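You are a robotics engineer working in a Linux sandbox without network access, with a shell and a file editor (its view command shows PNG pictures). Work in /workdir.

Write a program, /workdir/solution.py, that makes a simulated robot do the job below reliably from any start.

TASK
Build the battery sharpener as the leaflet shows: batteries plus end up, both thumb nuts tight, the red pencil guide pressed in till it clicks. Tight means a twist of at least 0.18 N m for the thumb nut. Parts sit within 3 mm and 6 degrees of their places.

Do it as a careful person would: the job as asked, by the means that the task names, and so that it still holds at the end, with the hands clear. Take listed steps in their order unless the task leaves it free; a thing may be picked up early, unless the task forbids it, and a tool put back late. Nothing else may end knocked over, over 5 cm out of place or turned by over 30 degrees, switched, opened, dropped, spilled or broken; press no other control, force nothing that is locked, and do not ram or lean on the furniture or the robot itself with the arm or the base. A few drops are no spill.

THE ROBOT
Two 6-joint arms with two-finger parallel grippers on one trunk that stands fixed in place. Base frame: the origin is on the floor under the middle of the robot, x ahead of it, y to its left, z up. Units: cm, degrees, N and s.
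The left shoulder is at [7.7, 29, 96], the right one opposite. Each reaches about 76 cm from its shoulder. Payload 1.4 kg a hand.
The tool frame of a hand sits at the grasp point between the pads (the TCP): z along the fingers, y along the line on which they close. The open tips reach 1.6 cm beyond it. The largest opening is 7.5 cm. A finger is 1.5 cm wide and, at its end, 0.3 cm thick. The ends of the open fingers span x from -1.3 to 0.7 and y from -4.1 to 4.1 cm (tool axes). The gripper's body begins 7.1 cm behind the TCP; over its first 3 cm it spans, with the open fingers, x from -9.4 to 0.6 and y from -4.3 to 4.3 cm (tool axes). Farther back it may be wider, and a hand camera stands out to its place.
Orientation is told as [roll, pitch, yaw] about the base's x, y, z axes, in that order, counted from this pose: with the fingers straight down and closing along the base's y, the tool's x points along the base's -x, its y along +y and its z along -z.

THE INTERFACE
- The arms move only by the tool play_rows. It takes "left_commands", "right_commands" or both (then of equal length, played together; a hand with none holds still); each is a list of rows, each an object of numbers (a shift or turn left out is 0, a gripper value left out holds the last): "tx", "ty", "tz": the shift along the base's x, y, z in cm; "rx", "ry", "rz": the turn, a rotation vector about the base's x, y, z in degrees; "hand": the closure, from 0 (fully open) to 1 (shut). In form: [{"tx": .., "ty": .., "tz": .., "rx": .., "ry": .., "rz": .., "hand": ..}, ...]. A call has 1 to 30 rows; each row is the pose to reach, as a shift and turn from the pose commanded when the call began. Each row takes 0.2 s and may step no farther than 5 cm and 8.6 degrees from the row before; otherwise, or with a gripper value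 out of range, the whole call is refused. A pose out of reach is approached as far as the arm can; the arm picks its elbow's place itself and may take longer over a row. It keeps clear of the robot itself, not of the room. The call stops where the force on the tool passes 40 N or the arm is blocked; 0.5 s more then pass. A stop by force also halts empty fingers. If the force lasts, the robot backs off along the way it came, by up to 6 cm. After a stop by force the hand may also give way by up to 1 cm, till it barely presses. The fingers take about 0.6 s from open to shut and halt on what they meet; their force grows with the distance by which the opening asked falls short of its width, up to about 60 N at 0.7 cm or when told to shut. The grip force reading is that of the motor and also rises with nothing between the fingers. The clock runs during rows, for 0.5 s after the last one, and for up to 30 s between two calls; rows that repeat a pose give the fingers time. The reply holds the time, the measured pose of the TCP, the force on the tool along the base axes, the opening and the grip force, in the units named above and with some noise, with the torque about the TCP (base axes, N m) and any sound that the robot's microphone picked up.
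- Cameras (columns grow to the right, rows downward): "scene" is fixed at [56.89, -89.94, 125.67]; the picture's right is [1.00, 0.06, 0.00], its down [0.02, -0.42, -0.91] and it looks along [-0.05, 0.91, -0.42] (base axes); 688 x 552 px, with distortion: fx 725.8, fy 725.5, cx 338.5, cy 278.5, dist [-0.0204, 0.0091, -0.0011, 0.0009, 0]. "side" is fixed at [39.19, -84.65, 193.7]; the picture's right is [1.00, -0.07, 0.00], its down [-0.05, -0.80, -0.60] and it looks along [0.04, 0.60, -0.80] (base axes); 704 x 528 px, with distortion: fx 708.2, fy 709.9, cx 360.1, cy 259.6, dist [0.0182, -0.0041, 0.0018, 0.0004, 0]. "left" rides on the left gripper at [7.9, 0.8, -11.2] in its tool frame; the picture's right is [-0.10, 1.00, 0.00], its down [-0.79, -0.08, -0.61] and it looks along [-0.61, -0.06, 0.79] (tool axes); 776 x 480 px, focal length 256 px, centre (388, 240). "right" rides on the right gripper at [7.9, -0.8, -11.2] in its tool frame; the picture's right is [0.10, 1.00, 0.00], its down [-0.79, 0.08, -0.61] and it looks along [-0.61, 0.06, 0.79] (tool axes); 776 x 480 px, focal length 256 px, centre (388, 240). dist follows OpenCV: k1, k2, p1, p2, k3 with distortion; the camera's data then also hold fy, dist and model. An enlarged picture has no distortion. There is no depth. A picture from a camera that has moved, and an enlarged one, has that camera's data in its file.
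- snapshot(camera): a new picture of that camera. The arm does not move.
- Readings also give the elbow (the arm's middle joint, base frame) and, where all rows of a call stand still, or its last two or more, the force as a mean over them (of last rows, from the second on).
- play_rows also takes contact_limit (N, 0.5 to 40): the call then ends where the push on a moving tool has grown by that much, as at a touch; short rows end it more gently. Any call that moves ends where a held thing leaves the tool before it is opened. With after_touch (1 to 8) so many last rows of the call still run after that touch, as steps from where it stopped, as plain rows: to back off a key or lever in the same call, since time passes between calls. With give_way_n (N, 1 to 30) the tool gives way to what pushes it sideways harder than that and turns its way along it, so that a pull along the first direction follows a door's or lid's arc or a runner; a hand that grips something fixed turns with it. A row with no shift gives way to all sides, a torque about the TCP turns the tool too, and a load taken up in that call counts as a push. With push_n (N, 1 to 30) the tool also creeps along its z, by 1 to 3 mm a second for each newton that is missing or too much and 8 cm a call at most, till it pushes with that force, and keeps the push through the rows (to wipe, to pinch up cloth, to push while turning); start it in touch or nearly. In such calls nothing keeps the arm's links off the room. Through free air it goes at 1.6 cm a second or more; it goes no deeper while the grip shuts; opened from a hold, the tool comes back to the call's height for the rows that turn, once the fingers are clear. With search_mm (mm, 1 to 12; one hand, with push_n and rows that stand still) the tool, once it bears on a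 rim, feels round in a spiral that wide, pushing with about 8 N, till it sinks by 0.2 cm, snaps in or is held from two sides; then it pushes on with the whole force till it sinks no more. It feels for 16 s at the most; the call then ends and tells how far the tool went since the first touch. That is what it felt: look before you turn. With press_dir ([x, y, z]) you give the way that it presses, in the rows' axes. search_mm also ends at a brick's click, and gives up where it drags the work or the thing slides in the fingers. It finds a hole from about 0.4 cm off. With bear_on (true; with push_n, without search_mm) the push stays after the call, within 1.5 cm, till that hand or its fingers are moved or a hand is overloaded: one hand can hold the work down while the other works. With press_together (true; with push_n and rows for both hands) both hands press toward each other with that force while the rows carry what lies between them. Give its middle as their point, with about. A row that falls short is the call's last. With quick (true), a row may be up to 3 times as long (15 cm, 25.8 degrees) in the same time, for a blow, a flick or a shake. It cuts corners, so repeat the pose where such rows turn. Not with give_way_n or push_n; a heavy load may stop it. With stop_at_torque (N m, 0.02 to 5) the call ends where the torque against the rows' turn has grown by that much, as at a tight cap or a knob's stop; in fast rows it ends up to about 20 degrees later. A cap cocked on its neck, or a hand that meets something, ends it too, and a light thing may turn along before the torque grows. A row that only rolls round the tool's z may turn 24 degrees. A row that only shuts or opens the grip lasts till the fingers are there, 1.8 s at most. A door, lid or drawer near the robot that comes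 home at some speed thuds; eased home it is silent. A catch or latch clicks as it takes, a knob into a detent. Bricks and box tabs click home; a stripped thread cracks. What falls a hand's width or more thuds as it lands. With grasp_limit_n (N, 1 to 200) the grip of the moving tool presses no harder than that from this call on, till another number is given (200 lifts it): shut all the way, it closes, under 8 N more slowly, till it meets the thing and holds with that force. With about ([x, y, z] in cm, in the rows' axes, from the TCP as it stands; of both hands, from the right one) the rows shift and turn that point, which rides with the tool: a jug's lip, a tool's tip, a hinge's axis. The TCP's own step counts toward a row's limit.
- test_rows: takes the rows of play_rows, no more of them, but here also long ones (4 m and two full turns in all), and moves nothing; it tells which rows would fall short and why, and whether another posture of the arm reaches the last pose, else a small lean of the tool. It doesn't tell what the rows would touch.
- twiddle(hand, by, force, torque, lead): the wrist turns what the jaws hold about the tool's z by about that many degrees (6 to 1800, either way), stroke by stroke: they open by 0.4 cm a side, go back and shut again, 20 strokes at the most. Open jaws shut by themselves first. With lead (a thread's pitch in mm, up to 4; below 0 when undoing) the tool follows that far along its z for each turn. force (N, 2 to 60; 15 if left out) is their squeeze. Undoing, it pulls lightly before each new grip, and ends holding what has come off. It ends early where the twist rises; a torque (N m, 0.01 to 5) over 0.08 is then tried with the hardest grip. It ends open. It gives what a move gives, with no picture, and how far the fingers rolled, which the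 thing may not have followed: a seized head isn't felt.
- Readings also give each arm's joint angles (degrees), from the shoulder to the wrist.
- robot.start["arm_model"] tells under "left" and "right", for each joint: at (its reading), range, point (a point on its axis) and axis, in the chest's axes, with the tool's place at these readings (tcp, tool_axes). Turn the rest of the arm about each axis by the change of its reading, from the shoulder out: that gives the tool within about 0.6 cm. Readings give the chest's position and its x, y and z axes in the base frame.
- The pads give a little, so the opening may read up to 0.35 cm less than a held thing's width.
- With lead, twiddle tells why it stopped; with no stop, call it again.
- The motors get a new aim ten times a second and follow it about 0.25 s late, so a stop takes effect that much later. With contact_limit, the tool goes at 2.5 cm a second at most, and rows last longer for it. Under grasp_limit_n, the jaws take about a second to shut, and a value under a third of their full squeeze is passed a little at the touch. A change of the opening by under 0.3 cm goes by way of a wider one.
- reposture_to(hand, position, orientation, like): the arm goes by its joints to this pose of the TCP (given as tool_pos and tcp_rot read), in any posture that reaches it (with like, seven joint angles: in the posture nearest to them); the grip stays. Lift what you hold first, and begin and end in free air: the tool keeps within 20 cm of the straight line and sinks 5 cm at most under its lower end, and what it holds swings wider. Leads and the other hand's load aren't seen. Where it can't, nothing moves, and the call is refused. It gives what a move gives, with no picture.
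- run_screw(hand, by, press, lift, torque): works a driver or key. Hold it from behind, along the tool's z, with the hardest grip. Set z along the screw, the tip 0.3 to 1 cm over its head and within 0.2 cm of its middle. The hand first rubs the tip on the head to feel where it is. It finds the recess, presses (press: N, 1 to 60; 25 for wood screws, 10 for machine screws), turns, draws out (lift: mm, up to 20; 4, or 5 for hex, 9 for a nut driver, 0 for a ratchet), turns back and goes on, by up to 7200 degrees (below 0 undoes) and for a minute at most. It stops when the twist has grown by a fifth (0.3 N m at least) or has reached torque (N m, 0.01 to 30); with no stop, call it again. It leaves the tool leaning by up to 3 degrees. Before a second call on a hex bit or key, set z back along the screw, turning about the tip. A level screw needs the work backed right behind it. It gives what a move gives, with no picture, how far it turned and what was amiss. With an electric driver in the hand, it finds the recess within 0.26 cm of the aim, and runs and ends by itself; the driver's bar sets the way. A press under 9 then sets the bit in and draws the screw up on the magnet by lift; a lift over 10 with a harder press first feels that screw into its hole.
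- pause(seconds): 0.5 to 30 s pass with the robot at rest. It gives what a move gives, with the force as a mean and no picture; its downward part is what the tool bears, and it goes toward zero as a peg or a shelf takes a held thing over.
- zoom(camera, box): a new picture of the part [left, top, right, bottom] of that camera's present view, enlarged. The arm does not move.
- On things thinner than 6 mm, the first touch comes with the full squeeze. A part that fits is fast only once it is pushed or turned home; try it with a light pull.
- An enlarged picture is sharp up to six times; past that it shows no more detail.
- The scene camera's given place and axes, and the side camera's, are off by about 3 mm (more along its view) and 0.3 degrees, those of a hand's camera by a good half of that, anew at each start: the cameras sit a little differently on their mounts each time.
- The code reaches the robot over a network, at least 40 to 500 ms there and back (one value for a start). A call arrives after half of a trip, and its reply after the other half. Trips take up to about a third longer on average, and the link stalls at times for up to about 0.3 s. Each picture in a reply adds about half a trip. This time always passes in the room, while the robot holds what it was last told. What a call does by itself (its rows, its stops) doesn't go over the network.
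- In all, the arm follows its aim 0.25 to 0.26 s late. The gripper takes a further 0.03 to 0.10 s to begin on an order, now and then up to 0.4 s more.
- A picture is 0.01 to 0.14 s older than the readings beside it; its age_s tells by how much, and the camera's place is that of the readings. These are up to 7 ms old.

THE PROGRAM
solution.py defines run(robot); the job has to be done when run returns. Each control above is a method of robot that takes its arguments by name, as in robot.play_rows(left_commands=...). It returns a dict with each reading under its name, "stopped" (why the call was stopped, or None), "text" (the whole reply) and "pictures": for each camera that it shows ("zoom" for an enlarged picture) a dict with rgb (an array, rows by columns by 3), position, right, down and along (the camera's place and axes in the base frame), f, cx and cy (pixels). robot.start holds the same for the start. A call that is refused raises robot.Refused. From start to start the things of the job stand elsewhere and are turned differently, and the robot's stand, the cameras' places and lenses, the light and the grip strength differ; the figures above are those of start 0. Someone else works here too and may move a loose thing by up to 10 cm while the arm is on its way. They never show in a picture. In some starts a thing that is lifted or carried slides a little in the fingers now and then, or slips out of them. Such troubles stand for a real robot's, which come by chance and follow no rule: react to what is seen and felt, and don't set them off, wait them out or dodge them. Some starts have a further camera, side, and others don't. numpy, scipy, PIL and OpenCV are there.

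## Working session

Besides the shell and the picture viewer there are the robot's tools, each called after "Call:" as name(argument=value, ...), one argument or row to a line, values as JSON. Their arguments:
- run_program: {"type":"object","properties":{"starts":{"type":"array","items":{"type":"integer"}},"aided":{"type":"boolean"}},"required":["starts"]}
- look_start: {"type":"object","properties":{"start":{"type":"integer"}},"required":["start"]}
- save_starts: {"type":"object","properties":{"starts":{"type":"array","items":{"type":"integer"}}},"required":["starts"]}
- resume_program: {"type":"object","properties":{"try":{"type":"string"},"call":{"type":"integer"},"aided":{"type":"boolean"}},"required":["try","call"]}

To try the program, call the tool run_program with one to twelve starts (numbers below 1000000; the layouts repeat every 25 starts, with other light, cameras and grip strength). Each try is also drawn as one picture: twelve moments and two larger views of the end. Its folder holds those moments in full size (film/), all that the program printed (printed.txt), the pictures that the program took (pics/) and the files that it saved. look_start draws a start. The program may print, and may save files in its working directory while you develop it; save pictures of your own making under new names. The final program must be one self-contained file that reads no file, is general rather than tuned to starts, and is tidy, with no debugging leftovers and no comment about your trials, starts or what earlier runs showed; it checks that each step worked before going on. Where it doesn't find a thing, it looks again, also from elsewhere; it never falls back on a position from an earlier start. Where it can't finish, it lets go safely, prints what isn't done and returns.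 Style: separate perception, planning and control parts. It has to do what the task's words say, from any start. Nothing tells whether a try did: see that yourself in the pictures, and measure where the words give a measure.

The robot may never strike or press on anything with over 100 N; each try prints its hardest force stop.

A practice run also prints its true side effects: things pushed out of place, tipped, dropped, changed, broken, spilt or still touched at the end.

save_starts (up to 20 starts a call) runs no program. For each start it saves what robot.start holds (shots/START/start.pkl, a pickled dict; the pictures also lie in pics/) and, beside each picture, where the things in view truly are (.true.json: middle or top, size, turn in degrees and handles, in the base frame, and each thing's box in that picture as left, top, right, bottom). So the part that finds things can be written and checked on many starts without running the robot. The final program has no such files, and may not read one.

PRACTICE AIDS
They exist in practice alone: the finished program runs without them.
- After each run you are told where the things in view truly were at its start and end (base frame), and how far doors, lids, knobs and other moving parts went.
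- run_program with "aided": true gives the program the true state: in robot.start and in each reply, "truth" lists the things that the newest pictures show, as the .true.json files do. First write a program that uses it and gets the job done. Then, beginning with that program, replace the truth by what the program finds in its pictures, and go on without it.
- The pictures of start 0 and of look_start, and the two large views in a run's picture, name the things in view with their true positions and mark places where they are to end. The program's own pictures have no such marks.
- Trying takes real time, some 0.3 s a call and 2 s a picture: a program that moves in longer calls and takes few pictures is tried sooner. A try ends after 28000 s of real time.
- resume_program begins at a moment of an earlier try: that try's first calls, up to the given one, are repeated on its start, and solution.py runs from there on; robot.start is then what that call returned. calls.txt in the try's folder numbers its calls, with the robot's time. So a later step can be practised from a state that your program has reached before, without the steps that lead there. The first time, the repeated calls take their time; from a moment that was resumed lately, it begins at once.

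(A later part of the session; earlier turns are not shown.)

```bash
cd /workdir; sed -n 740,1090p runs/030_start57/log.txt | grep -vE "\] (held|frame)" | cut -c1-170
```

```text
[1817 c628] afar 0.76 454 [ 0.05  0.05 -0.1   0.18 -0.23  0.03] 273
[1817 c628] OFF [0.64 0.14 2.9 ] lean 0.38 yaw 0.17
[1822 c629]    . l 11 to [45.35 13.38 89.92] err [-0.07  0.32 -0.23] 1.1deg F [-2.  1. -2.] T [ 0.09 -0.01  0.  ] w 3.50   
[1826 c632] afar 0.78 456 [ 0.12 -0.7   0.1   0.04 -0.25  0.  ] 276
[1827 c632] OFF [-0.05  0.08  2.67] lean 0.81 yaw -0.32
[1830 c633]    . l 11 to [45.33 13.27 90.01] err [-0.11  0.32 -0.29] 1.0deg F [-1.  0. -2.] T [0.07 0.01 0.03] w 3.50   
[1835 c636] afar 0.78 454 [ 0.09 -1.06  0.19  0.05 -0.18  0.02] 279
[1835 c636] OFF [ 0.04 -0.03  2.66] lean 0.55 yaw 0.05
[1840 c637]    . l 19 to [45.33 13.27 88.95] err [-0.14  0.37 -0.25] 1.1deg F [ 1.  0. -1.] T [0.11 0.01 0.  ] w 3.50 {'contact_limit': 20}  
[1844 c640] afar 0.78 457 [ 0.07  0.04 -0.09  0.18 -0.26  0.03] 282
[1845 c640] OFF [-0.52 -0.01  1.61] lean 0.13 yaw 0.15
[1850 c643] afar 0.78 457 [ 0.06  0.06 -0.1   0.19 -0.24  0.03] 285
[1850 c643] OFF [-0.53 -0.01  1.6 ] lean 0.11 yaw 0.17
[1857 c644]    . l 11 to [45.34 12.73 89.25] err [-0.13  0.52 -0.22] 1.4deg F [ 1. -1. -1.] T [ 0.15 -0.02  0.03] w 3.50   
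[1862 c647] afar 0.77 456 [ 0.04  0.05 -0.11  0.26 -0.26 -0.05] 288
[1862 c647] OFF [-0.45 -0.02  1.86] lean 0.34 yaw 0.14
[1870 c648]    . l 11 to [45.37 12.34 89.27] err [-0.17  0.68 -0.33] 1.8deg F [ 1. -1. -0.] T [0.19 0.03 0.03] w 3.50   
[1876 c651] afar 0.78 458 [ 0.13  0.22 -0.12  0.35 -0.26  0.19] 291
[1876 c651] OFF [-0.2   0.03  1.76] lean 0.64 yaw -0.03
[1885 c652]    . l 11 to [45.35 12.31 89.31] err [-0.28  0.69 -0.34] 2.0deg F [-2.  2. -3.] T [ 0.12 -0.02 -0.04] w 3.50   
[1891 c655] afar 0.78 458 [ 0.14  0.26 -0.11  0.35 -0.27  0.24] 294
[1892 c655] OFF [-0.09 -0.07  1.78] lean 0.62 yaw 0.02
[1905 c656]    . l 19 to [45.35 12.31 88.23] err [-0.14  0.69  0.11] 1.8deg F [-2.  3.  3.] T [-0.05  0.05 -0.12] w 3.50 {'contact_limit': 20}  
[1911 c659] afar 0.76 458 [ 0.21  0.21 -0.01  0.26 -0.42  0.22] 297
[1911 c659] OFF [-0.17  0.15  1.26] lean 0.52 yaw 0.00
[1911 c659] STUCK 1 1.26
[1927 c660]    . l 19 to [45.36 12.31 88.07] err [0.1 0.8 0.2] 2.0deg F [-7.  5.  5.] T [-0.24 -0.2  -0.28] w 3.49 {'contact_limit': 20}  
[1939 c661]    . l 19 to [45.36 12.23 88.07] err [0.09 0.8  0.2 ] 2.3deg F [-6.  6.  7.] T [-0.23 -0.13 -0.31] w 3.49 {'contact_limit': 20}  
[1954 c662]    . l 19 to [45.42 12.4  88.07] err [0.04 0.74 0.13] 1.8deg F [-7.  5.  6.] T [-0.21 -0.24 -0.24] w 3.49 {'contact_limit': 20}  
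[1969 c663]    . l 19 to [45.21 12.29 88.07] err [0.2  0.81 0.2 ] 1.9deg F [-3.  3.  4.] T [-0.04 -0.11 -0.08] w 3.49 {'contact_limit': 20}  
[1985 c664]    . l 19 to [45.48 12.23 88.07] err [0.1  0.83 0.23] 2.2deg F [-6.  4.  6.] T [-0.06 -0.16 -0.19] w 3.49 {'contact_limit': 20}  
[2003 c665]    . l 19 to [45.3  12.48 88.07] err [-0.12  0.77  0.09] 1.9deg F [-7.  5.  6.] T [-0.28 -0.28 -0.14] w 3.44 {'contact_limit': 20}  
[2022 c666]    . l 19 to [45.26 12.13 88.07] err [-0.19  0.97  0.16] 2.6deg F [-7.  5.  6.] T [-0.18 -0.28 -0.21] w 3.44 {'contact_limit': 20}  
[2038 c667]    . l 19 to [45.56 12.38 88.07] err [-0.13  0.84  0.18] 2.4deg F [-1.  2.  7.] T [-0.17  0.03 -0.29] w 3.44 {'contact_limit': 20}  
[2057 c668]    . l 19 to [45.14 12.4  88.07] err [0.14 0.79 0.16] 2.3deg F [-5.  5.  5.] T [-0.1  -0.16 -0.18] w 3.44 {'contact_limit': 20}  
[2075 c669]    . l 19 to [45.45 12.09 88.07] err [-0.27  1.02  0.18] 2.6deg F [-0.  2. 10.] T [-0.06  0.34 -0.22] w 3.44 {'contact_limit': 20}  
[2093 c670]    . l 19 to [45.42 12.55 88.07] err [0.02 0.67 0.12] 2.0deg F [-4.  5.  4.] T [-0.15 -0.1  -0.27] w 3.44 {'contact_limit': 20}  
[2113 c671]    . l 19 to [45.12 12.18 88.07] err [-0.01  0.93  0.09] 2.6deg F [-6.  6.  5.] T [-0.35 -0.11 -0.25] w 3.44 {'contact_limit': 20}  
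[2120 c674] afar 0.79 412 [ 0.2   0.34 -0.02  0.3  -0.44  0.28] 300
[2120 c674] OFF [-0.13 -0.14  1.27] lean 1.10 yaw 1.59
[2120 c674] STUCK 9 1.27
[2138 c675]    . l 30 to [45.12 12.18 98.45] err [-0.1   0.23 -0.35] 1.1deg F [ 4. -1. -1.] T [0.09 0.01 0.  ] w 3.44 {'contact_limit': 20}  
[2143 c676]    . l 11 to [45.12 12.18 98.45] err [-0.1   0.35 -0.31] 1.2deg F [ 1. -2. -2.] T [ 0.11 -0.02  0.01] w 3.44   
[2149 c679] afar 0.82 352 [-0.01  0.41 -0.18  0.27 -0.02  0.23] 303
[2149 c679] OFF [ 1.27 -0.36 11.43] lean 1.84 yaw 1.94
[2155 c680]    . l 12 to [45.29 13.28 97.97] err [-0.14  0.42 -0.25] 1.1deg F [-1.  0. -1.] T [0.09 0.01 0.  ] w 3.44   
[2161 c683] afar 0.83 414 [-0.04  0.38 -0.13  0.26 -0.12  0.04] 306
[2162 c683] OFF [ 0.05 -0.12 10.98] lean 0.16 yaw -0.12
[2167 c684]    . l 11 to [45.39 13.3  97.92] err [-0.07  0.4  -0.34] 1.1deg F [ 1. -1. -1.] T [0.11 0.05 0.01] w 3.44   
[2173 c687] afar 0.83 415 [-0.04 -0.3  -0.03  0.18 -0.09 -0.07] 309
[2173 c687] OFF [-0.01 -0.01 10.74] lean 0.48 yaw -0.20
[2179 c688]    . l 11 to [45.38 13.25 98.01] err [-0.11  0.36 -0.31] 1.0deg F [ 0.  0. -2.] T [ 0.08  0.   -0.01] w 3.44   
[2185 c691] afar 0.85 414 [-0.04 -0.34 -0.04  0.14 -0.09 -0.11] 312
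[2185 c691] OFF [ 0.05 -0.04 10.87] lean 0.22 yaw -0.26
[2194 c692]    . l 20 to [45.38 13.25 96.85] err [-0.08  0.42 -0.24] 1.1deg F [ 0.  0. -0.] T [0.12 0.04 0.  ] w 3.44 {'contact_limit': 20}  
[2199 c695] afar 0.82 418 [-0.03  0.34 -0.13  0.26 -0.11 -0.01] 315
[2200 c695] OFF [0.03 0.06 9.84] lean 0.31 yaw -0.12
[2212 c696]    . l 29 to [45.38 13.25 89.86] err [-0.07  0.4  -0.25] 1.1deg F [-3.  2. -3.] T [ 0.05 -0.01  0.  ] w 3.44 {'contact_limit': 20}  
[2218 c699] afar 0.77 453 [ 0.06  0.1  -0.13  0.14 -0.26 -0.  ] 318
[2218 c699] OFF [-0.09  0.15  2.85] lean 0.28 yaw 0.22
[2224 c702] afar 0.77 453 [ 0.08 -0.61  0.06  0.02 -0.26 -0.04] 321
[2225 c702] OFF [-0.08  0.09  2.64] lean 0.60 yaw 0.20
[2231 c703]    . l 11 to [45.35 13.06 90.06] err [-0.14  0.39 -0.27] 1.1deg F [ 2. -2. -2.] T [ 0.05  0.03 -0.02] w 3.44   
[2237 c706] afar 0.76 455 [ 0.11  0.18 -0.12  0.14 -0.25  0.14] 324
[2238 c706] OFF [-0.63 -0.05  2.68] lean 0.44 yaw 0.23
[2244 c707]    . l 11 to [45.37 12.51 90.15] err [-0.2   0.28 -0.29] 1.2deg F [-3.  1. -3.] T [ 0.09  0.   -0.03] w 3.44   
[2249 c710] afar 0.77 454 [ 0.13 -0.69  0.1  -0.03 -0.25  0.01] 327
[2250 c710] OFF [ 0.66 -0.08  2.86] lean 0.74 yaw -0.19
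[2255 c711]    . l 11 to [45.41 13.02 90.15] err [-0.12  0.26 -0.28] 1.2deg F [ 3.  0. -3.] T [ 0.06 -0.04  0.  ] w 3.44   
[2261 c714] afar 0.81 455 [ 0.08 -0.46  0.01  0.02 -0.17  0.02] 330
[2261 c714] OFF [0.07 0.02 2.81] lean 0.30 yaw -0.20
[2266 c715]    . l 11 to [45.4  13.08 90.13] err [-0.17  0.25 -0.27] 1.0deg F [ 2.  0. -2.] T [ 0.07  0.03 -0.01] w 3.44   
[2272 c718] afar 0.78 455 [ 0.13 -0.51  0.02  0.01 -0.22  0.08] 333
[2272 c718] OFF [0.02 0.04 2.81] lean 0.15 yaw 0.19
[2281 c719]    . l 21 to [45.4  13.08 88.93] err [-0.14  0.39 -0.34] 1.1deg F [-1.  1. -3.] T [ 0.09 -0.04  0.01] w 3.44 {'contact_limit': 20}  
[2286 c722] afar 0.75 456 [ 0.09  0.11 -0.1   0.1  -0.31  0.04] 336
[2287 c722] OFF [-0.61  0.1   1.41] lean 0.32 yaw 0.03
[2293 c725] afar 0.75 456 [ 0.1   0.04 -0.08  0.09 -0.32  0.03] 339
[2293 c725] OFF [-0.6   0.1   1.43] lean 0.32 yaw 0.08
[2306 c726]    . l 11 to [45.37 12.52 89.38] err [-0.14  0.54 -0.27] 1.4deg F [ 1. -0. -1.] T [0.16 0.   0.02] w 3.44   
[2316 c729] afar 0.77 455 [ 0.07  0.07 -0.13  0.21 -0.32  0.01] 342
[2316 c729] OFF [-0.26 -0.04  1.93] lean 1.17 yaw 0.20
[2331 c730]    . l 11 to [45.38 12.5  89.31] err [-0.17  0.65 -0.25] 1.7deg F [-3.  2. -2.] T [0.14 0.03 0.02] w 3.44   
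[2340 c733] afar 0.77 455 [ 0.08  0.11 -0.1   0.23 -0.32  0.04] 345
[2340 c733] OFF [-0.42 -0.03  1.95] lean 0.22 yaw 0.20
[2357 c734]    . l 11 to [45.41 12.12 89.24] err [-0.16  0.83 -0.34] 2.2deg F [-1.  1. -3.] T [ 0.21 -0.04 -0.02] w 3.44   
[2366 c737] afar 0.77 451 [ 0.14  0.25 -0.12  0.33 -0.3   0.15] 348
[2366 c737] OFF [-0.18  0.06  1.74] lean 1.00 yaw 0.15
[2392 c738]    . l 19 to [45.41 12.12 88.2 ] err [-0.06  0.81  0.14] 2.0deg F [2. 2. 5.] T [-0.05  0.31 -0.1 ] w 3.44 {'contact_limit': 20}  
[2400 c741] afar 0.79 450 [ 0.21  0.27 -0.02  0.29 -0.4   0.22] 351
[2400 c741] OFF [-0.11  0.26  1.28] lean 0.84 yaw -0.01
[2400 c741] STUCK 1 1.28
[2428 c742]    . l 19 to [45.41 12.12 88.07] err [0.05 0.78 0.21] 2.1deg F [-7.  7.  6.] T [-0.3  -0.09 -0.23] w 3.44 {'contact_limit': 20}  
[2452 c743]    . l 19 to [45.42 12.04 88.07] err [0.02 0.82 0.25] 2.1deg F [-2.  5.  5.] T [-0.17  0.17 -0.23] w 3.44 {'contact_limit': 20}  
[2478 c744]    . l 19 to [45.48 12.21 88.07] err [0.03 0.74 0.23] 1.9deg F [-6.  5.  2.] T [-0.15 -0.13 -0.27] w 3.44 {'contact_limit': 20}  
[2500 c745]    . l 19 to [45.26 12.1  88.07] err [0.22 0.81 0.23] 1.8deg F [-0.  3.  8.] T [-0.23  0.07 -0.12] w 3.44 {'contact_limit': 20}  
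[2520 c746]    . l 19 to [45.53 12.04 88.07] err [0.06 0.84 0.28] 1.8deg F [-5.  3.  5.] T [-0.04 -0.13 -0.06] w 3.44 {'contact_limit': 20}  
[2544 c747]    . l 19 to [45.36 12.3  88.07] err [0.17 0.65 0.26] 1.4deg F [3. 1. 4.] T [-0.1   0.08 -0.12] w 3.44 {'contact_limit': 20}  
[2567 c748]    . l 19 to [45.32 11.95 88.07] err [0.2  0.84 0.3 ] 2.3deg F [-6.  6.  6.] T [-0.22 -0.18 -0.26] w 3.44 {'contact_limit': 20}  
[2590 c749]    . l 19 to [45.61 12.19 88.07] err [-0.09  0.71  0.18] 1.9deg F [-6.  6. 10.] T [-0.35 -0.09 -0.24] w 3.44 {'contact_limit': 20}  
[2615 c750]    . l 19 to [45.2  12.21 88.07] err [0.23 0.66 0.21] 1.8deg F [-2.  5.  6.] T [-0.2   0.08 -0.22] w 3.44 {'contact_limit': 20}  
[2637 c751]    . l 19 to [45.5  11.91 88.07] err [0.05 0.86 0.27] 2.3deg F [-1.  3. 10.] T [-0.16  0.14 -0.16] w 3.44 {'contact_limit': 20}  
[2662 c752]    . l 19 to [45.48 12.37 88.07] err [0.04 0.6  0.18] 1.3deg F [-6.  6.  6.] T [-0.3  -0.06 -0.16] w 3.44 {'contact_limit': 20}  
[2681 c753]    . l 19 to [45.17 11.99 88.07] err [0.25 0.83 0.24] 2.1deg F [-3.  5.  6.] T [-0.02  0.12 -0.13] w 3.44 {'contact_limit': 20}  
[2688 c756] afar 0.73 448 [ 0.24  0.38  0.    0.3  -0.43  0.37] 354
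[2689 c756] OFF [0.26 0.32 1.46] lean 1.27 yaw 0.40
[2689 c756] STUCK 9 1.46
[2702 c757]    . l 30 to [45.17 11.99 98.37] err [-0.    0.33 -0.22] 1.0deg F [-1.  0. -2.] T [ 0.07 -0.04  0.05] w 3.44 {'contact_limit': 20}  
[2706 c758]    . l 11 to [45.17 11.99 98.37] err [-0.04  0.33 -0.4 ] 1.1deg F [-1. -1. -4.] T [ 0.1  -0.03  0.  ] w 3.44   
[2711 c761] afar 0.81 411 [-0.    0.43 -0.16  0.25 -0.07  0.1 ] 357
[2711 c761] OFF [ 1.22 -0.43 11.22] lean 1.74 yaw -0.11
[2715 c762]    . l 12 to [45.26 13.34 97.99] err [-0.01  0.37 -0.31] 1.2deg F [ 0.  0. -1.] T [ 0.08 -0.01  0.02] w 3.44   
[2720 c765] afar 0.85 414 [-0.04 -0.28 -0.03  0.17 -0.08 -0.05] 360
[2720 c765] OFF [-0.04 -0.07 10.9 ] lean 0.36 yaw -0.20
[2725 c766]    . l 11 to [45.3  13.26 98.01] err [-0.12  0.4  -0.45] 1.2deg F [ 4. -2. -1.] T [0.07 0.04 0.03] w 3.44   
[2729 c769] afar 0.84 414 [-0.07 -0.32 -0.04  0.18 -0.05 -0.08] 363
[2730 c769] OFF [-0.01 -0.15 10.78] lean 0.45 yaw -0.17
[2739 c770]    . l 11 to [45.35 13.21 98.08] err [-0.12  0.42 -0.38] 1.3deg F [ 2. -0. -1.] T [0.11 0.03 0.01] w 3.44   
[2743 c773] afar 0.85 416 [-0.03 -0.28 -0.05  0.15 -0.07 -0.04] 366
[2744 c773] OFF [-0.06 -0.12 10.89] lean 0.18 yaw -0.18
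[2748 c774]    . l 11 to [45.39 13.17 98.09] err [-0.09  0.29 -0.39] 1.1deg F [-2.  1. -3.] T [0.08 0.01 0.01] w 3.44   
[2754 c777] afar 0.82 415 [ 0.   -0.25 -0.03  0.17 -0.08  0.05] 369
[2754 c777] OFF [ 0.01  0.05 10.88] lean 0.16 yaw 0.29
[2759 c778]    . l 20 to [45.39 13.17 96.91] err [-0.07  0.36 -0.29] 1.1deg F [-2.  0. -2.] T [0.09 0.01 0.02] w 3.44 {'contact_limit': 20}  
[2764 c781] afar 0.84 422 [ 0.02 -0.29 -0.03  0.16 -0.1   0.02] 372
[2764 c781] OFF [-0.04  0.08  9.82] lean 0.23 yaw 0.16
[2773 c782]    . l 28 to [45.39 13.17 90.02] err [-0.21  0.38 -0.26] 1.2deg F [ 5. -2. -2.] T [ 0.09  0.01 -0.01] w 3.44 {'contact_limit': 20}  
[2779 c785] afar 0.76 448 [ 0.11  0.19 -0.14  0.17 -0.21  0.14] 375
[2779 c785] OFF [-0.09  0.06  2.98] lean 0.57 yaw 0.43
[2786 c788] afar 0.77 455 [ 0.11  0.15 -0.14  0.15 -0.23  0.12] 378
[2786 c788] OFF [-0.08  0.06  2.97] lean 0.52 yaw 0.37
[2792 c789]    . l 21 to [45.39 13.17 88.76] err [-0.19  0.36 -0.4 ] 1.2deg F [-5.  3. -3.] T [0.12 0.   0.01] w 3.44 {'contact_limit': 20}  
[2796 c792] afar 0.70 457 [ 0.04  0.18 -0.1   0.19 -0.19 -0.37] 381
[2797 c792] OFF [-0.06 -0.02  1.49] lean 0.48 yaw 0.22
[2802 c795] afar 0.70 457 [ 0.02  0.19 -0.1   0.2  -0.16 -0.35] 384
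[2802 c795] OFF [-0.06 -0.02  1.5 ] lean 0.46 yaw 0.23
[2807 c796]    . l 11 to [45.38 13.02 89.18] err [-0.08  0.33 -0.23] 1.0deg F [-2.  1. -2.] T [ 0.06  0.   -0.02] w 3.44   
[2811 c799] afar 0.77 455 [ 0.05  0.03 -0.1   0.13 -0.29 -0.05] 387
[2811 c799] OFF [-0.51  0.14  1.82] lean 0.52 yaw -0.07
[2819 c800]    . l 11 to [45.33 12.45 89.28] err [-0.3   0.5  -0.41] 1.4deg F [ 1.  0. -4.] T [ 0.08 -0.03  0.02] w 3.44   
[2826 c803] afar 0.78 457 [ 0.14  0.12 -0.12  0.2  -0.29  0.11] 390
[2826 c803] OFF [-0.41 -0.19  1.72] lean 0.91 yaw 0.14
[2836 c804]    . l 11 to [45.52 12.23 89.4 ] err [-0.28  0.75 -0.45] 2.3deg F [ 1. -1. -2.] T [ 0.22  0.07 -0.03] w 3.44   
[2843 c807] afar 0.77 454 [ 0.11  0.11 -0.12  0.31 -0.31  0.04] 393
[2843 c807] OFF [-0.4  -0.01  1.81] lean 0.96 yaw 0.05
[2852 c808]    . l 11 to [45.51 12.12 89.41] err [-0.08  0.52 -0.26] 1.7deg F [ 3. -0.  1.] T [ 0.25  0.12 -0.02] w 3.44   
[2858 c811] afar 0.78 459 [ 0.17  0.2  -0.09  0.24 -0.32  0.16] 396
[2858 c811] OFF [0.73 0.33 2.36] lean 0.24 yaw 0.02
[2881 c812]    . l 26 to [45.51 12.12 87.75] err [0.7  0.28 0.76] 2.8deg F [-4. -1. 12.] T [ 0.7   0.18 -0.1 ] w 3.44 {'contact_limit': 20}  
[2892 c815] afar 0.77 467 [ 0.07 -0.23  0.19  0.24 -0.32 -0.04] 399
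[2892 c815] OFF [0.67 0.26 1.77] lean 5.27 yaw -0.55
[2892 c815] STUCK 1 1.77
[2915 c816]    . l 19 to [45.52 12.12 88.17] err [0.61 0.31 0.47] 2.1deg F [-4.  2.  7.] T [ 0.42  0.01 -0.02] w 3.44 {'contact_limit': 20}  
[2936 c817]    . l 19 to [45.53 12.04 88.17] err [0.62 0.35 0.47] 2.1deg F [-4.  1.  5.] T [ 0.39 -0.07 -0.05] w 3.44 {'contact_limit': 20}  
[2955 c818]    . l 19 to [45.58 12.21 88.17] err [0.62 0.29 0.45] 2.1deg F [-2. -2.  9.] T [0.61 0.12 0.04] w 3.44 {'contact_limit': 20}  
[2975 c819]    . l 19 to [45.37 12.1  88.17] err [0.75 0.36 0.46] 2.3deg F [ 1. -2.  7.] T [0.53 0.11 0.09] w 3.44 {'contact_limit': 20}  
[3001 c820]    . l 19 to [45.64 12.04 88.17] err [0.55 0.34 0.49] 1.9deg F [-4.  2.  5.] T [ 0.44 -0.02 -0.03] w 3.44 {'contact_limit': 20}  
[3022 c821]    . l 19 to [45.46 12.3  88.17] err [0.76 0.23 0.51] 2.2deg F [ 2. -2.  5.] T [0.46 0.02 0.01] w 3.44 {'contact_limit': 20}  
[3041 c822]    . l 19 to [45.43 11.95 88.17] err [0.68 0.34 0.48] 2.1deg F [-5.  3.  6.] T [ 0.15 -0.22 -0.08] w 3.44 {'contact_limit': 20}  
[3062 c823]    . l 19 to [45.72 12.19 88.17] err [0.5  0.27 0.48] 2.0deg F [ 0.  0. 10.] T [ 0.25  0.01 -0.31] w 3.44 {'contact_limit': 20}  
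[3077 c824]    . l 19 to [45.31 12.21 88.17] err [0.87 0.29 0.45] 2.3deg F [-3.  1.  7.] T [ 0.4   0.02 -0.01] w 3.44 {'contact_limit': 20}  
[3094 c825]    . l 19 to [45.61 11.91 88.17] err [0.61 0.36 0.5 ] 2.0deg F [-3.  2.  5.] T [ 0.16 -0.18 -0.15] w 3.44 {'contact_limit': 20}  
[3110 c826]    . l 19 to [45.58 12.37 88.17] err [0.65 0.27 0.48] 1.8deg F [-7.  1.  6.] T [0.49 0.13 0.19] w 3.44 {'contact_limit': 20}  
[3128 c827]    . l 19 to [45.28 11.99 88.17] err [0.87 0.33 0.5 ] 2.3deg F [-3.  1.  4.] T [ 0.36 -0.03  0.02] w 3.44 {'contact_limit': 20}  
[3134 c830] afar 0.78 425 [ 0.15 -0.07  0.05  0.28 -0.45  0.16] 402
[3135 c830] OFF [ 0.66 -0.03  1.78] lean 5.85 yaw 0.27
[3135 c830] STUCK 9 1.78
[3154 c831]    . l 30 to [45.28 11.99 98.34] err [ 0.16  0.34 -0.2 ] 1.1deg F [ 3. -1.  0.] T [ 0.14 -0.05  0.02] w 3.44 {'contact_limit': 20}  
[3160 c832]    . l 11 to [45.28 11.99 98.34] err [ 0.06  0.26 -0.23] 0.8deg F [ 1. -1. -1.] T [ 0.04 -0.03  0.04] w 3.44   
[3160 c832] SETBACK the hood doesn't go in
[3171 c833]    . l 24 to [45.28 11.99 98.45] err [ 0.05  0.25 -0.34] 1.0deg F [-2.  1. -4.] T [ 0.   -0.06  0.02] w 3.44 {'contact_limit': 20}  
[3177 c834]    . l 19 to [57.89 13.93 86.46] err [-0.33  0.42 -0.41] 1.7deg F [ 0. -1. -1.] T [ 0.1  -0.01  0.  ] w 3.44   
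[3179 c836]    . l 1 to [58.24 13.53 86.1 ] err [-0.24  0.46 -0.49] 1.5deg F [-1.  0. -0.] T [0.08 0.08 0.02] w 3.44   
[3181 c837]    . l 7 to [58.24 13.53 84.71] err [0.06 0.31 0.09] 0.9deg F [-1.  1.  5.] T [0.15 0.27 0.  ] w 3.44 {'contact_limit': 20}  
[3182 c838]    . l 2 to [58.24 13.53 84.7 ] err [0.21 0.19 0.04] 0.7deg F [-3.  1.  3.] T [0.04 0.05 0.  ] w 4.53   
[3183 c839]    . l 4 to [58.24 13.53 87.55] err [ 0.3   0.2  -0.23] 0.6deg F [ 0. -1. -1.] T [ 0.02 -0.07  0.02] w 4.53   
[3185 c840] standing hood q 0.82 444 shift [-0.24  0.01 -0.03] lean 0.31 405
[3185 c840] SETBACK! the hood doesn't go in
[3186 c841]    . l 2 to [58.5  13.68 89.81] err [ 0.29  0.12 -0.25] 0.1deg F [-4.  2. -3.] T [-0.09 -0.12 -0.01] w 4.53 {'contact_limit': 20}  
[3190 c842]    . l 24 to [ 29.    39.02 104.91] err [ 0.35 -0.01 -0.12] 0.3deg F [-0. -1. -1.] T [-0.03 -0.05  0.04] w 4.53   
[3190 c843]    . l 2 to [ 29.    39.02 104.91] err [ 0.3  -0.01 -0.13] 0.3deg F [2. 0. 1.] T [-0.03 -0.02  0.  ] w 7.51   
[3192 c844]    . r 2 to [ 29.   -38.98 104.91] err [-0.03  0.07 -0.2 ] 0.3deg F [ 0. -0.  0.] T [-0.02  0.    0.  ] w 7.45   
[3199 c848]    . l 13 to [ 51.62  35.8  105.52] err [ 0.41  0.03 -0.13] 0.4deg F [-10.  -2.  -6.] T [ 0.   -0.06 -0.03] w 7.51   
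[3201 c849]    . l 11 to [ 51.62  35.8  105.52] err [ 0.26  0.11 -0.09] 0.3deg F [5. 1. 3.] T [-0.01  0.01  0.  ] w 7.51   
[3204 c851]    . l 13 to [ 39.2   17.36 105.67] err [0.36 0.13 0.11] 0.2deg F [ 3. -1.  2.] T [-0.01 -0.03  0.01] w 7.51   
[3206 c852]    . l 11 to [ 39.2   17.36 105.67] err [ 0.17  0.08 -0.03] 0.2deg F [ 1. -1.  0.] T [ 0.01 -0.02 -0.01] w 7.51   
[3209 c854]    . l 18 to [ 29.    39.02 104.91] err [0.28 0.27 0.03] 0.4deg F [ 2. -0.  2.] T [ 0.05  0.   -0.02] w 7.51   
[3210 c854] doubt hood 0.82 3.03
[3211 c854] seek hood 0.00 -> 0.81 [58.6   9.24 73.91] [58.82  9.22 73.91] -92.28
[3215 c854] AGAIN [] [] [406, 407, 408, 409]
[3215 c854] ######## fit the hood
[3218 c854] == hood direct left 5.97 [-42.  28.] [-40.  27.] 0
[3225 c855]    . l 2 to [ 29.    39.02 104.91] err [0.33 0.2  0.01] 0.5deg F [0. 0. 1.] T [ 0.02 -0.03  0.02] w 5.39   
[3230 c856]    . l 25 to [58.39 13.98 88.03] err [0.23 0.14 0.04] 0.3deg F [10. -2.  1.] T [-0.02  0.08 -0.05] w 5.39   
[3231 c857] standing hood q 0.84 473 shift [-0.02 -0.07 -0.04] lean 0.48 410
[3232 c858]    . l 2 to [58.47 13.95 87.98] err [0.32 0.09 0.16] 0.4deg F [-6.  2. -1.] T [ 0.01 -0.05 -0.06] w 5.39   
[3234 c859]    . l 7 to [58.47 13.95 85.13] err [0.22 0.24 0.  ] 0.2deg F [-1.  1.  1.] T [0.02 0.03 0.02] w 5.39 {'contact_limit': 20}  
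[3234 c860]    . l 2 to [58.3  13.76 85.13] err [ 0.19  0.27 -0.23] 0.3deg F [ 2.  0. -0.] T [ 0.01  0.02 -0.03] w 5.39 {'contact_limit': 20}  
[3236 c861] standing hood q 0.80 467 shift [-0.02 -0.1  -0.02] lean 0.46 411
[3237 c862]    . l 2 to [58.29 13.63 85.36] err [ 0.21  0.24 -0.27] 0.2deg F [ 3. -1. -1.] T [ 0.01  0.04 -0.02] w 5.39 {'contact_limit': 20}  
[3238 c863]    . l 3 to [58.29 13.63 85.36] err [ 0.23  0.21 -0.14] 0.3deg F [2. 0. 1.] T [-0.06  0.07 -0.02] w 3.49 {'grasp_limit_n': 60}  
[3240 c864]    . l 4 to [58.45 13.86 86.65] err [-0.1   0.33 -0.54] 0.9deg F [-9.  2. -4.] T [ 0.02 -0.06  0.  ] w 3.49   
[3250 c866]    . l 30 to [ 43.04  18.79 107.05] err [-0.14  0.18 -0.22] 1.1deg F [ 1. -0. -3.] T [ 0.07 -0.02 -0.05] w 3.49   
[3252 c867]    . l 8 to [45.35 13.63 99.03] err [-0.04  0.41 -0.1 ] 0.8deg F [-1.  2. -2.] T [ 0.11  0.02 -0.03] w 3.49   
[3255 c868]    . l 11 to [45.39 13.22 98.54] err [ 0.01  0.43 -0.26] 1.1deg F [ 2. -1. -2.] T [ 0.09  0.01 -0.01] w 3.49   
[3260 c871] afar 0.79 397 [-0.09  0.48 -0.18  0.48 -0.12  0.43] 414
[3260 c871] OFF [-0.06 -0.2  11.33] lean 1.07 yaw 0.83
[3263 c872]    . l 11 to [45.44 13.24 98.08] err [-0.08  0.31 -0.31] 1.1deg F [-0. -0. -3.] T [ 0.11  0.01 -0.01] w 3.49   
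[3267 c875] afar 0.85 414 [ 0.06 -0.1  -0.02  0.41 -0.27  0.19] 417
[3267 c875] OFF [-0.03 -0.05 10.68] lean 0.39 yaw -0.42
[3274 c876]    . l 11 to [45.52 13.2  98.24] err [-0.03  0.31 -0.3 ] 1.0deg F [ 1. -0. -2.] T [0.07 0.04 0.  ] w 3.49   
[3279 c879] afar 0.85 416 [ 0.03 -0.18 -0.02  0.4  -0.28  0.1 ] 420
[3279 c879] OFF [ 0.06  0.02 10.86] lean 0.51 yaw -0.44
[3282 c880]    . l 11 to [45.54 13.22 98.26] err [-0.03  0.35 -0.28] 1.0deg F [ 2. -1. -2.] T [ 0.11 -0.01  0.  ] w 3.49   
[3287 c883] afar 0.84 415 [ 0.03 -0.21 -0.02  0.4  -0.27  0.05] 423
[3288 c883] OFF [-0.    0.02 10.89] lean 0.18 yaw -0.02
[3293 c884]    . l 20 to [45.54 13.22 97.08] err [-0.08  0.35 -0.26] 1.1deg F [ 2. -1.  0.] T [ 0.07  0.02 -0.04] w 3.49 {'contact_limit': 20}  
[3297 c887] afar 0.84 421 [ 0.05 -0.18 -0.01  0.37 -0.3   0.14] 426
[3298 c887] OFF [-0.1  -0.02  9.69] lean 0.36 yaw 0.05
[3304 c888]    . l 28 to [45.54 13.22 90.19] err [-0.23  0.41 -0.29] 1.3deg F [ 0.  1. -2.] T [0.05 0.   0.01] w 3.49 {'contact_limit': 20}  
[3308 c891] afar 0.77 452 [ 0.1   0.2  -0.13  0.42 -0.39  0.19] 429
[3308 c891] OFF [-0.09 -0.09  2.81] lean 0.24 yaw 0.38
[3312 c894] afar 0.72 449 [ 0.07  0.36 -0.17  0.43 -0.31  0.3 ] 432
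[3312 c894] OFF [-0.09 -0.11  2.86] lean 0.46 yaw 0.36
[3317 c895]    . l 21 to [45.54 13.22 88.93] err [-0.11  0.33 -0.26] 1.2deg F [ 2. -0. -1.] T [ 0.06  0.02 -0.03] w 3.49 {'contact_limit': 20}  
[3322 c898] afar 0.76 454 [ 0.14  0.17 -0.07  0.41 -0.45  0.23] 435
[3323 c898] OFF [-0.02  0.03  1.62] lean 0.56 yaw 0.35
[3327 c901] afar 0.77 454 [ 0.14  0.19 -0.08  0.42 -0.43  0.22] 438
[3327 c901] OFF [-0.02  0.03  1.63] lean 0.64 yaw 0.32
[3331 c902]    . l 11 to [45.51 13.33 89.15] err [-0.08  0.36 -0.34] 1.1deg F [ 0.  1. -3.] T [0.09 0.02 0.  ] w 3.49   
[3336 c905] afar 0.78 455 [ 0.09  0.16 -0.11  0.42 -0.41  0.13] 441
[3336 c905] OFF [0.06 0.06 1.79] lean 0.40 yaw 0.26
[3341 c906]    . l 19 to [45.51 13.33 88.06] err [-0.1   0.38 -0.28] 1.1deg F [-2.  1. -3.] T [ 0.11 -0.01  0.  ] w 3.49 {'contact_limit': 20}  
[3346 c909] afar 0.76 456 [ 0.12  0.14 -0.11  0.47 -0.47  0.12] 444
[3346 c909] OFF [0.09 0.07 0.82] lean 0.31 yaw 0.28
[3350 c910]    . l 10 to [45.51 13.33 87.21] err [-0.1   0.41 -0.23] 1.0deg F [-4.  1. -1.] T [ 0.09 -0.02  0.01] w 3.49 {'contact_limit': 20}  
[3355 c913] afar 0.81 479 [ 0.16 -0.85  0.16  0.29 -0.46  0.13] 447
```

```bash
cd /workdir; cat src/c_vision.py | sed -n 40,280p
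```

```text
    def shows(self, pixels, depths, border=3):
        return (depths > 2) & (pixels > border).all(-1) & (pixels < self.size - 1 - border).all(-1)

    def scale_at(self, point):
        """Pixels to a cm."""
        return self.focal / max(2.0, (point - self.pose.p) @ self.pose.R[:, 2])

    @functools.lru_cache(4)
    def slopes(self, blur):
        """Colour gradients along x and along y, relative to the local brightness."""
        soft = cv2.GaussianBlur(self.rgb.astype(np.float32), (0, 0), blur)
        grey = cv2.transform(soft, np.full((1, 3), 1 / 3))
        level = (cv2.GaussianBlur(grey, (0, 0), 3 * blur) + 20) / float(1.25 * np.hypot(blur, 0.8))
        tone = cv2.transform(soft, 1.5 * np.eye(3) - 0.5 / 3)
        step = np.array([[-1, 0, 1]], np.float32)
        return [cv2.filter2D(tone, -1, kernel) / level[..., None] for kernel in (step, step.T)]


def pick_pixels(image, pixels):
    """Bilinear samples of an image at a 2-d array of pixel coordinates."""
    pixels = np.ascontiguousarray(pixels, np.float32)
    return cv2.remap(image, pixels, None, cv2.INTER_LINEAR, borderMode=cv2.BORDER_REPLICATE)


def line_points(a, b, step):
    a, b = np.array(a, float), np.array(b, float)
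    count = int(np.clip(np.linalg.norm(b - a) / step, 2, 40))
    return a + np.outer((np.arange(count) + 0.7) / (count + 0.4), b - a), np.tile(unit(b - a), (count, 1))


def ring_points(radius, angles, z):
    return np.c_[radius * np.cos(angles), radius * np.sin(angles), np.full(len(angles), z)]


def edge_points(edge, eye, step):
    """Points and tangents along a model edge, as seen from eye; teeth finer than the step blur into a rim."""
    if isinstance(edge, Teeth) and 2 * np.pi * edge.tip / edge.count < step:
        edge = Rim((edge.root + edge.tip) / 2, edge.z)
    if isinstance(edge, Line):
        return line_points(edge.a, edge.b, step)
    if isinstance(edge, Rim):
        count = int(np.clip(2 * np.pi * edge.radius / step, 10, 72))
        angles = (np.arange(count) + 0.5) * 2 * np.pi / count
        return ring_points(edge.radius, angles, edge.z) + (edge.x, edge.y, 0), ring_points(1, angles + np.pi / 2, 0)
    if isinstance(edge, Flanks):
        toward = eye[:2] - (edge.x, edge.y)
        aside = np.arccos(min(1.0, edge.radius / np.linalg.norm(toward)))
        left, right = ring_points(edge.radius, np.arctan2(toward[1], toward[0]) + np.array([aside, -aside]), 0)
        low, high = np.array([edge.x, edge.y, edge.z0]), np.array([edge.x, edge.y, edge.z1])
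        pair = line_points(left + low, left + high, step), line_points(right + high, right + low, step)
        return tuple(np.vstack(part) for part in zip(*pair))
    pitch = 2 * np.pi / edge.count
    angles = np.arange(edge.count) * pitch
    corners = [ring_points(radius, angles + share * pitch / 2, edge.z) for radius, share in (
        (edge.root, -edge.root_share), (edge.tip, -edge.tip_share), (edge.tip, edge.tip_share), (edge.root, edge.root_share))]
    starts, ends = np.vstack(corners[:3]), np.vstack(corners[1:])
    return (starts + ends) / 2, (ends - starts) / np.linalg.norm(ends - starts, axis=1, keepdims=True)


def slab_span(origin, rays, low, high):
    rays = np.where(np.abs(rays) < 1e-9, 1e-9, rays)
    a, b = (low - origin) / rays, (high - origin) / rays
    return np.minimum(a, b), np.maximum(a, b)


def disc_span(origin, rays, radius):
    a, b = (rays * rays).sum(1) + 1e-12, rays @ origin
    square = b * b - a * (origin @ origin - radius * radius)
    root = np.sqrt(np.maximum(square, 0))
    return np.where(square > 0, (-b - root) / a, np.inf), np.where(square > 0, (-b + root) / a, -np.inf)


def first_hit(solid, origin, rays, shrink=0.0):
    """Multiple of each ray at which it enters the solid; infinite where it misses."""
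    near, far = slab_span(origin[2], rays[:, 2], solid.z0 + shrink, solid.z1 - shrink)
    flat = origin[:2] - (solid.x, solid.y)
    if isinstance(solid, Box):
        spans = [slab_span(flat[k], rays[:, k], shrink - half, half - shrink) for k, half in enumerate(solid[:2])]
    else:
        spans = [disc_span(flat, rays[:, :2], solid.radius - shrink)]
    for a, b in spans:
        near, far = np.maximum(near, a), np.minimum(far, b)
    if isinstance(solid, Tube) and solid.bore:
        a, b = disc_span(flat, rays[:, :2], solid.bore + shrink)
        near = np.where((near >= a) & (near <= b), b, near)
    return np.where((near < far) & (near > 0), near, np.inf)


def hidden_from(eye, points, bodies, screens=(), shrink=0.06):
    """Which points are hidden by the bodies or the screens."""
    rays = points - eye
    lengths = (rays * rays).sum(1)
    hidden = np.zeros(len(points), bool)
    for body in bodies:
        middle, radius = ball_round(body.kind)
        toward = body.pose(middle) - eye
        nearest = np.clip(rays @ toward / lengths, 0, 1)
        close = np.flatnonzero(nearest * (nearest * lengths - 2 * rays @ toward) + toward @ toward < radius ** 2)
        if len(close):
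            origin, local = (eye - body.pose.p) @ body.pose.R, rays[close] @ body.pose.R
            for solid in body.shape.solids:
                hidden[close] |= first_hit(solid, origin, local, shrink) < 1
    for planes in (screen.faces for screen in screens):
        along, room = rays @ planes[:, :3].T, -(planes[:, :3] @ eye + planes[:, 3])
        steps = room / np.where(np.abs(along) < 1e-9, 1e-9, along)
        near, far = np.where(along < 0, steps, 0).max(1), np.where(along >= 0, steps, 1).min(1)
        hidden |= near < np.minimum(far, 1)
    return hidden


Outline = namedtuple("Outline", "points pixels normals pulls labels scales")


def outline(view, bodies, others, pivot, spacing=5.0):
    """Visible edge points of the bodies; pulls are the pixels that a twist moves each across its edge."""
    points, tangents, labels = [], [], []
    for body in bodies:
        eye, step = body.pose.inverse()(view.pose.p), spacing / view.scale_at(body.pose.p)
        for edge in body.shape.edges:
            local, along = edge_points(edge, eye, step)
            labels.append(np.full(len(local), len(labels)))
            points.append(body.pose(local))
            tangents.append(along @ body.pose.R.T)
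    points, tangents, labels = np.vstack(points), np.vstack(tangents), np.concatenate(labels)
    pixels, depths = view.project(points)
    keep = np.flatnonzero(view.shows(pixels, depths))
    keep = keep[~hidden_from(view.pose.p, points[keep], [*bodies, *others], view.screens)]
    points, pixels, depths = points[keep], pixels[keep], depths[keep]
    along = view.project(points + 0.01 * tangents[keep])[0] - pixels
    normals = np.c_[-along[:, 1], along[:, 0]] / (np.linalg.norm(along, axis=1, keepdims=True) + 1e-12)
    pull = np.c_[normals * view.focal, -(normals * (pixels - view.centre)).sum(1)] / depths[:, None] @ view.pose.R.T
    return Outline(points, pixels, normals, np.c_[pull, np.cross(points - pivot, pull)], labels[keep], view.focal / depths)


def edge_strength(view, pixels, normals, blur):
    """Colour step across and along the edges at a 2-d array of pixels, one row for each normal."""
    x, y = (pick_pixels(slopes, pixels) for slopes in view.slopes(blur))
    nx, ny = normals.astype(np.float32).T[:, :, None, None]
    return np.linalg.norm(x * nx + y * ny, axis=2), np.linalg.norm(x * ny - y * nx, axis=2)


def edge_peaks(view, line, reach):
    """Offsets and weights of the picture's edges along each normal of an outline."""
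    steps = np.arange(-reach - 1, reach + 2)
    across, along = edge_strength(view, line.pixels[:, None] + line.normals[:, None] * steps[:, None], line.normals,
                                  1.0 if reach < 11 else 2.0)
    before, peak, after = across[:, :-2], across[:, 1:-1], across[:, 2:]
    offsets = steps[1:-1] + np.clip(0.5 * (before - after) / np.minimum(before - 2 * peak + after, -1e-6), -0.5, 0.5)
    real = (peak > before) & (peak >= after) & (along[:, 1:-1] < 0.6 * peak)
    return offsets, np.where(real, peak ** 2 / (peak ** 2 + 0.12 ** 2), 0)


def information_of(spread, axes):
    """The 6 x 6 information of six expected errors along and about these axes."""
    axes = np.kron(np.eye(2), axes)
    return axes @ np.diag(np.array(spread, float) ** -2) @ axes.T


Fit = namedtuple("Fit", "move information quality count")


def fit_edges(views, bodies, others, spread, reaches=(8, 4, 3), start=None):
    """The rigid move of the bodies that lays their edges on the pictures'.

    spread holds the six expected errors along and about the room's axes, or their 6 x 6
    information. Each model edge may be a little off by itself.
    """
    pivot = bodies[0].pose.p
    prior = information_of(spread, np.eye(3)) if np.ndim(spread) == 1 else spread
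    twist = np.zeros(6) if start is None else np.array(start, float)
    for reach in reaches:
        moved = [body.at(body.pose.moved(twist, pivot)) for body in bodies]
        seen = [(view, outline(view, moved, others, pivot + twist[:3])) for view in views]
        seen = [(view, line) for view, line in seen if len(line.points) > 3]
        if not seen:
            return Fit(Pose(), np.zeros((6, 6)), 0.0, 0)
        offsets, strengths = map(np.vstack, zip(*[edge_peaks(view, line, reach + 1) for view, line in seen]))
        pulls = np.vstack([line.pulls for _, line in seen])
        labels = np.concatenate([line.labels + 1000 * i for i, (_, line) in enumerate(seen)])
        members = (labels[:, None] == np.unique(labels)).astype(float)
        slack = np.hypot(0.25, 0.004 * np.concatenate([line.scales for _, line in seen]))
        design = np.c_[pulls, members * slack[:, None]]
        step = np.zeros(design.shape[1])
        for width in np.geomspace(0.6 * reach, max(0.8, 0.2 * reach), 6):
            votes = (strengths * np.exp(-0.5 * ((offsets - (design @ step)[:, None]) / width) ** 2)) ** 2
            total = votes.sum(1)
            targets, found = (votes * offsets).sum(1) / (total + 1e-12), total / (total + 0.1)
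            weighted = design.T * found / width ** 2
            normal = weighted @ design + np.diag(np.r_[np.zeros(6), np.ones(len(step) - 6)])
            normal[:6, :6] += prior
            step = np.linalg.solve(normal, weighted @ targets - np.r_[prior @ twist, np.zeros(len(step) - 6)])
        twist = twist + step[:6]
    information = np.linalg.inv(np.linalg.inv(normal)[:6, :6]) - prior
    return Fit(Pose().moved(twist, pivot), information, float(found.mean()), len(found))


def best_shift(view, bodies, others, radius):
    """The twist across the line of sight, within radius cm, that best lays the bodies on edges."""
    pivot = bodies[0].pose.p
    line = outline(view, bodies, others, pivot, spacing=8.0)
    if len(line.points) < 4:
        return np.zeros(6)
    scale = view.scale_at(pivot)
    stride = max(1.0, radius * scale / 20)
    steps = np.arange(-20, 21) * stride
    shifts = np.array([s for s in itertools.product(steps, steps) if np.hypot(*s) <= radius * scale + 1])
    across, along = edge_strength(view, line.pixels[:, None] + shifts * (line.scales / scale)[:, None, None],
                                  line.normals, 1.0 if stride < 1.8 else 2.0)
    strength = np.maximum(across - along, 0)
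    scores = (strength / (strength + 0.2)).mean(0) * (1 - 0.15 * (shifts ** 2).sum(1) / (radius * scale + 1) ** 2)
    return np.r_[view.pose.R[:, :2] @ shifts[scores.argmax()] / scale, 0, 0, 0]


Sighting = namedtuple("Sighting", "pose quality count information")


def sight(views, bodies, others, spread, radius=0.0):
    """Where the first of these bodies, which move as one, is seen; it is sought within radius cm."""
    first = bodies[0]
    teeth = [edge.count for edge in first.shape.edges if isinstance(edge, Teeth)]
    starts = [(np.zeros(6), (6, 4, 3))]
    if radius:
        starts.append((best_shift(views[0], bodies, others, radius), (14, 8, 4, 3)))
    fit = max((fit_edges(views, bodies, others, spread, reaches, start) for start, reaches in starts), key=lambda f: f.quality)
    pose = fit.move @ first.pose
    if teeth and views[0].scale_at(pose.p) > 14:
        phases = [pose @ upright((0, 0, 0), share * 360 / teeth[0]) for share in (0, 0.25, -0.25, 0.5)]
        fit, pose = max(((fit_edges(views, [first.at(phase)], others, spread, (5, 3)), phase) for phase in phases),
                        key=lambda pair: pair[0].quality)
        pose = fit.move @ pose
    return Sighting(pose, fit.quality, fit.count, fit.information)


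def fit_mount(view, opening):
    """The camera's pose on the gripper, from a view of the open fingers that is posed in the tool's frame."""
    fingers = [Body("fingertip", Pose((0, sign * opening / 2, 0), np.diag([1, sign, 1]))) for sign in (1, -1)]
    prior = information_of((0.2, 0.2, 0.4, 0.003, 0.003, 0.003), view.pose.R)
    starts = [np.r_[view.pose.R @ shift, 0, 0, 0] for shift in itertools.product((-0.2, 0.2), (-0.15, 0.15), (-0.3, 0.3))]
    fit = max((fit_edges([view], fingers, [], prior, (14, 8, 4, 3), start) for start in starts), key=lambda f: f.quality)
    return fit.move.inverse() @ view.pose, fit.quality
```

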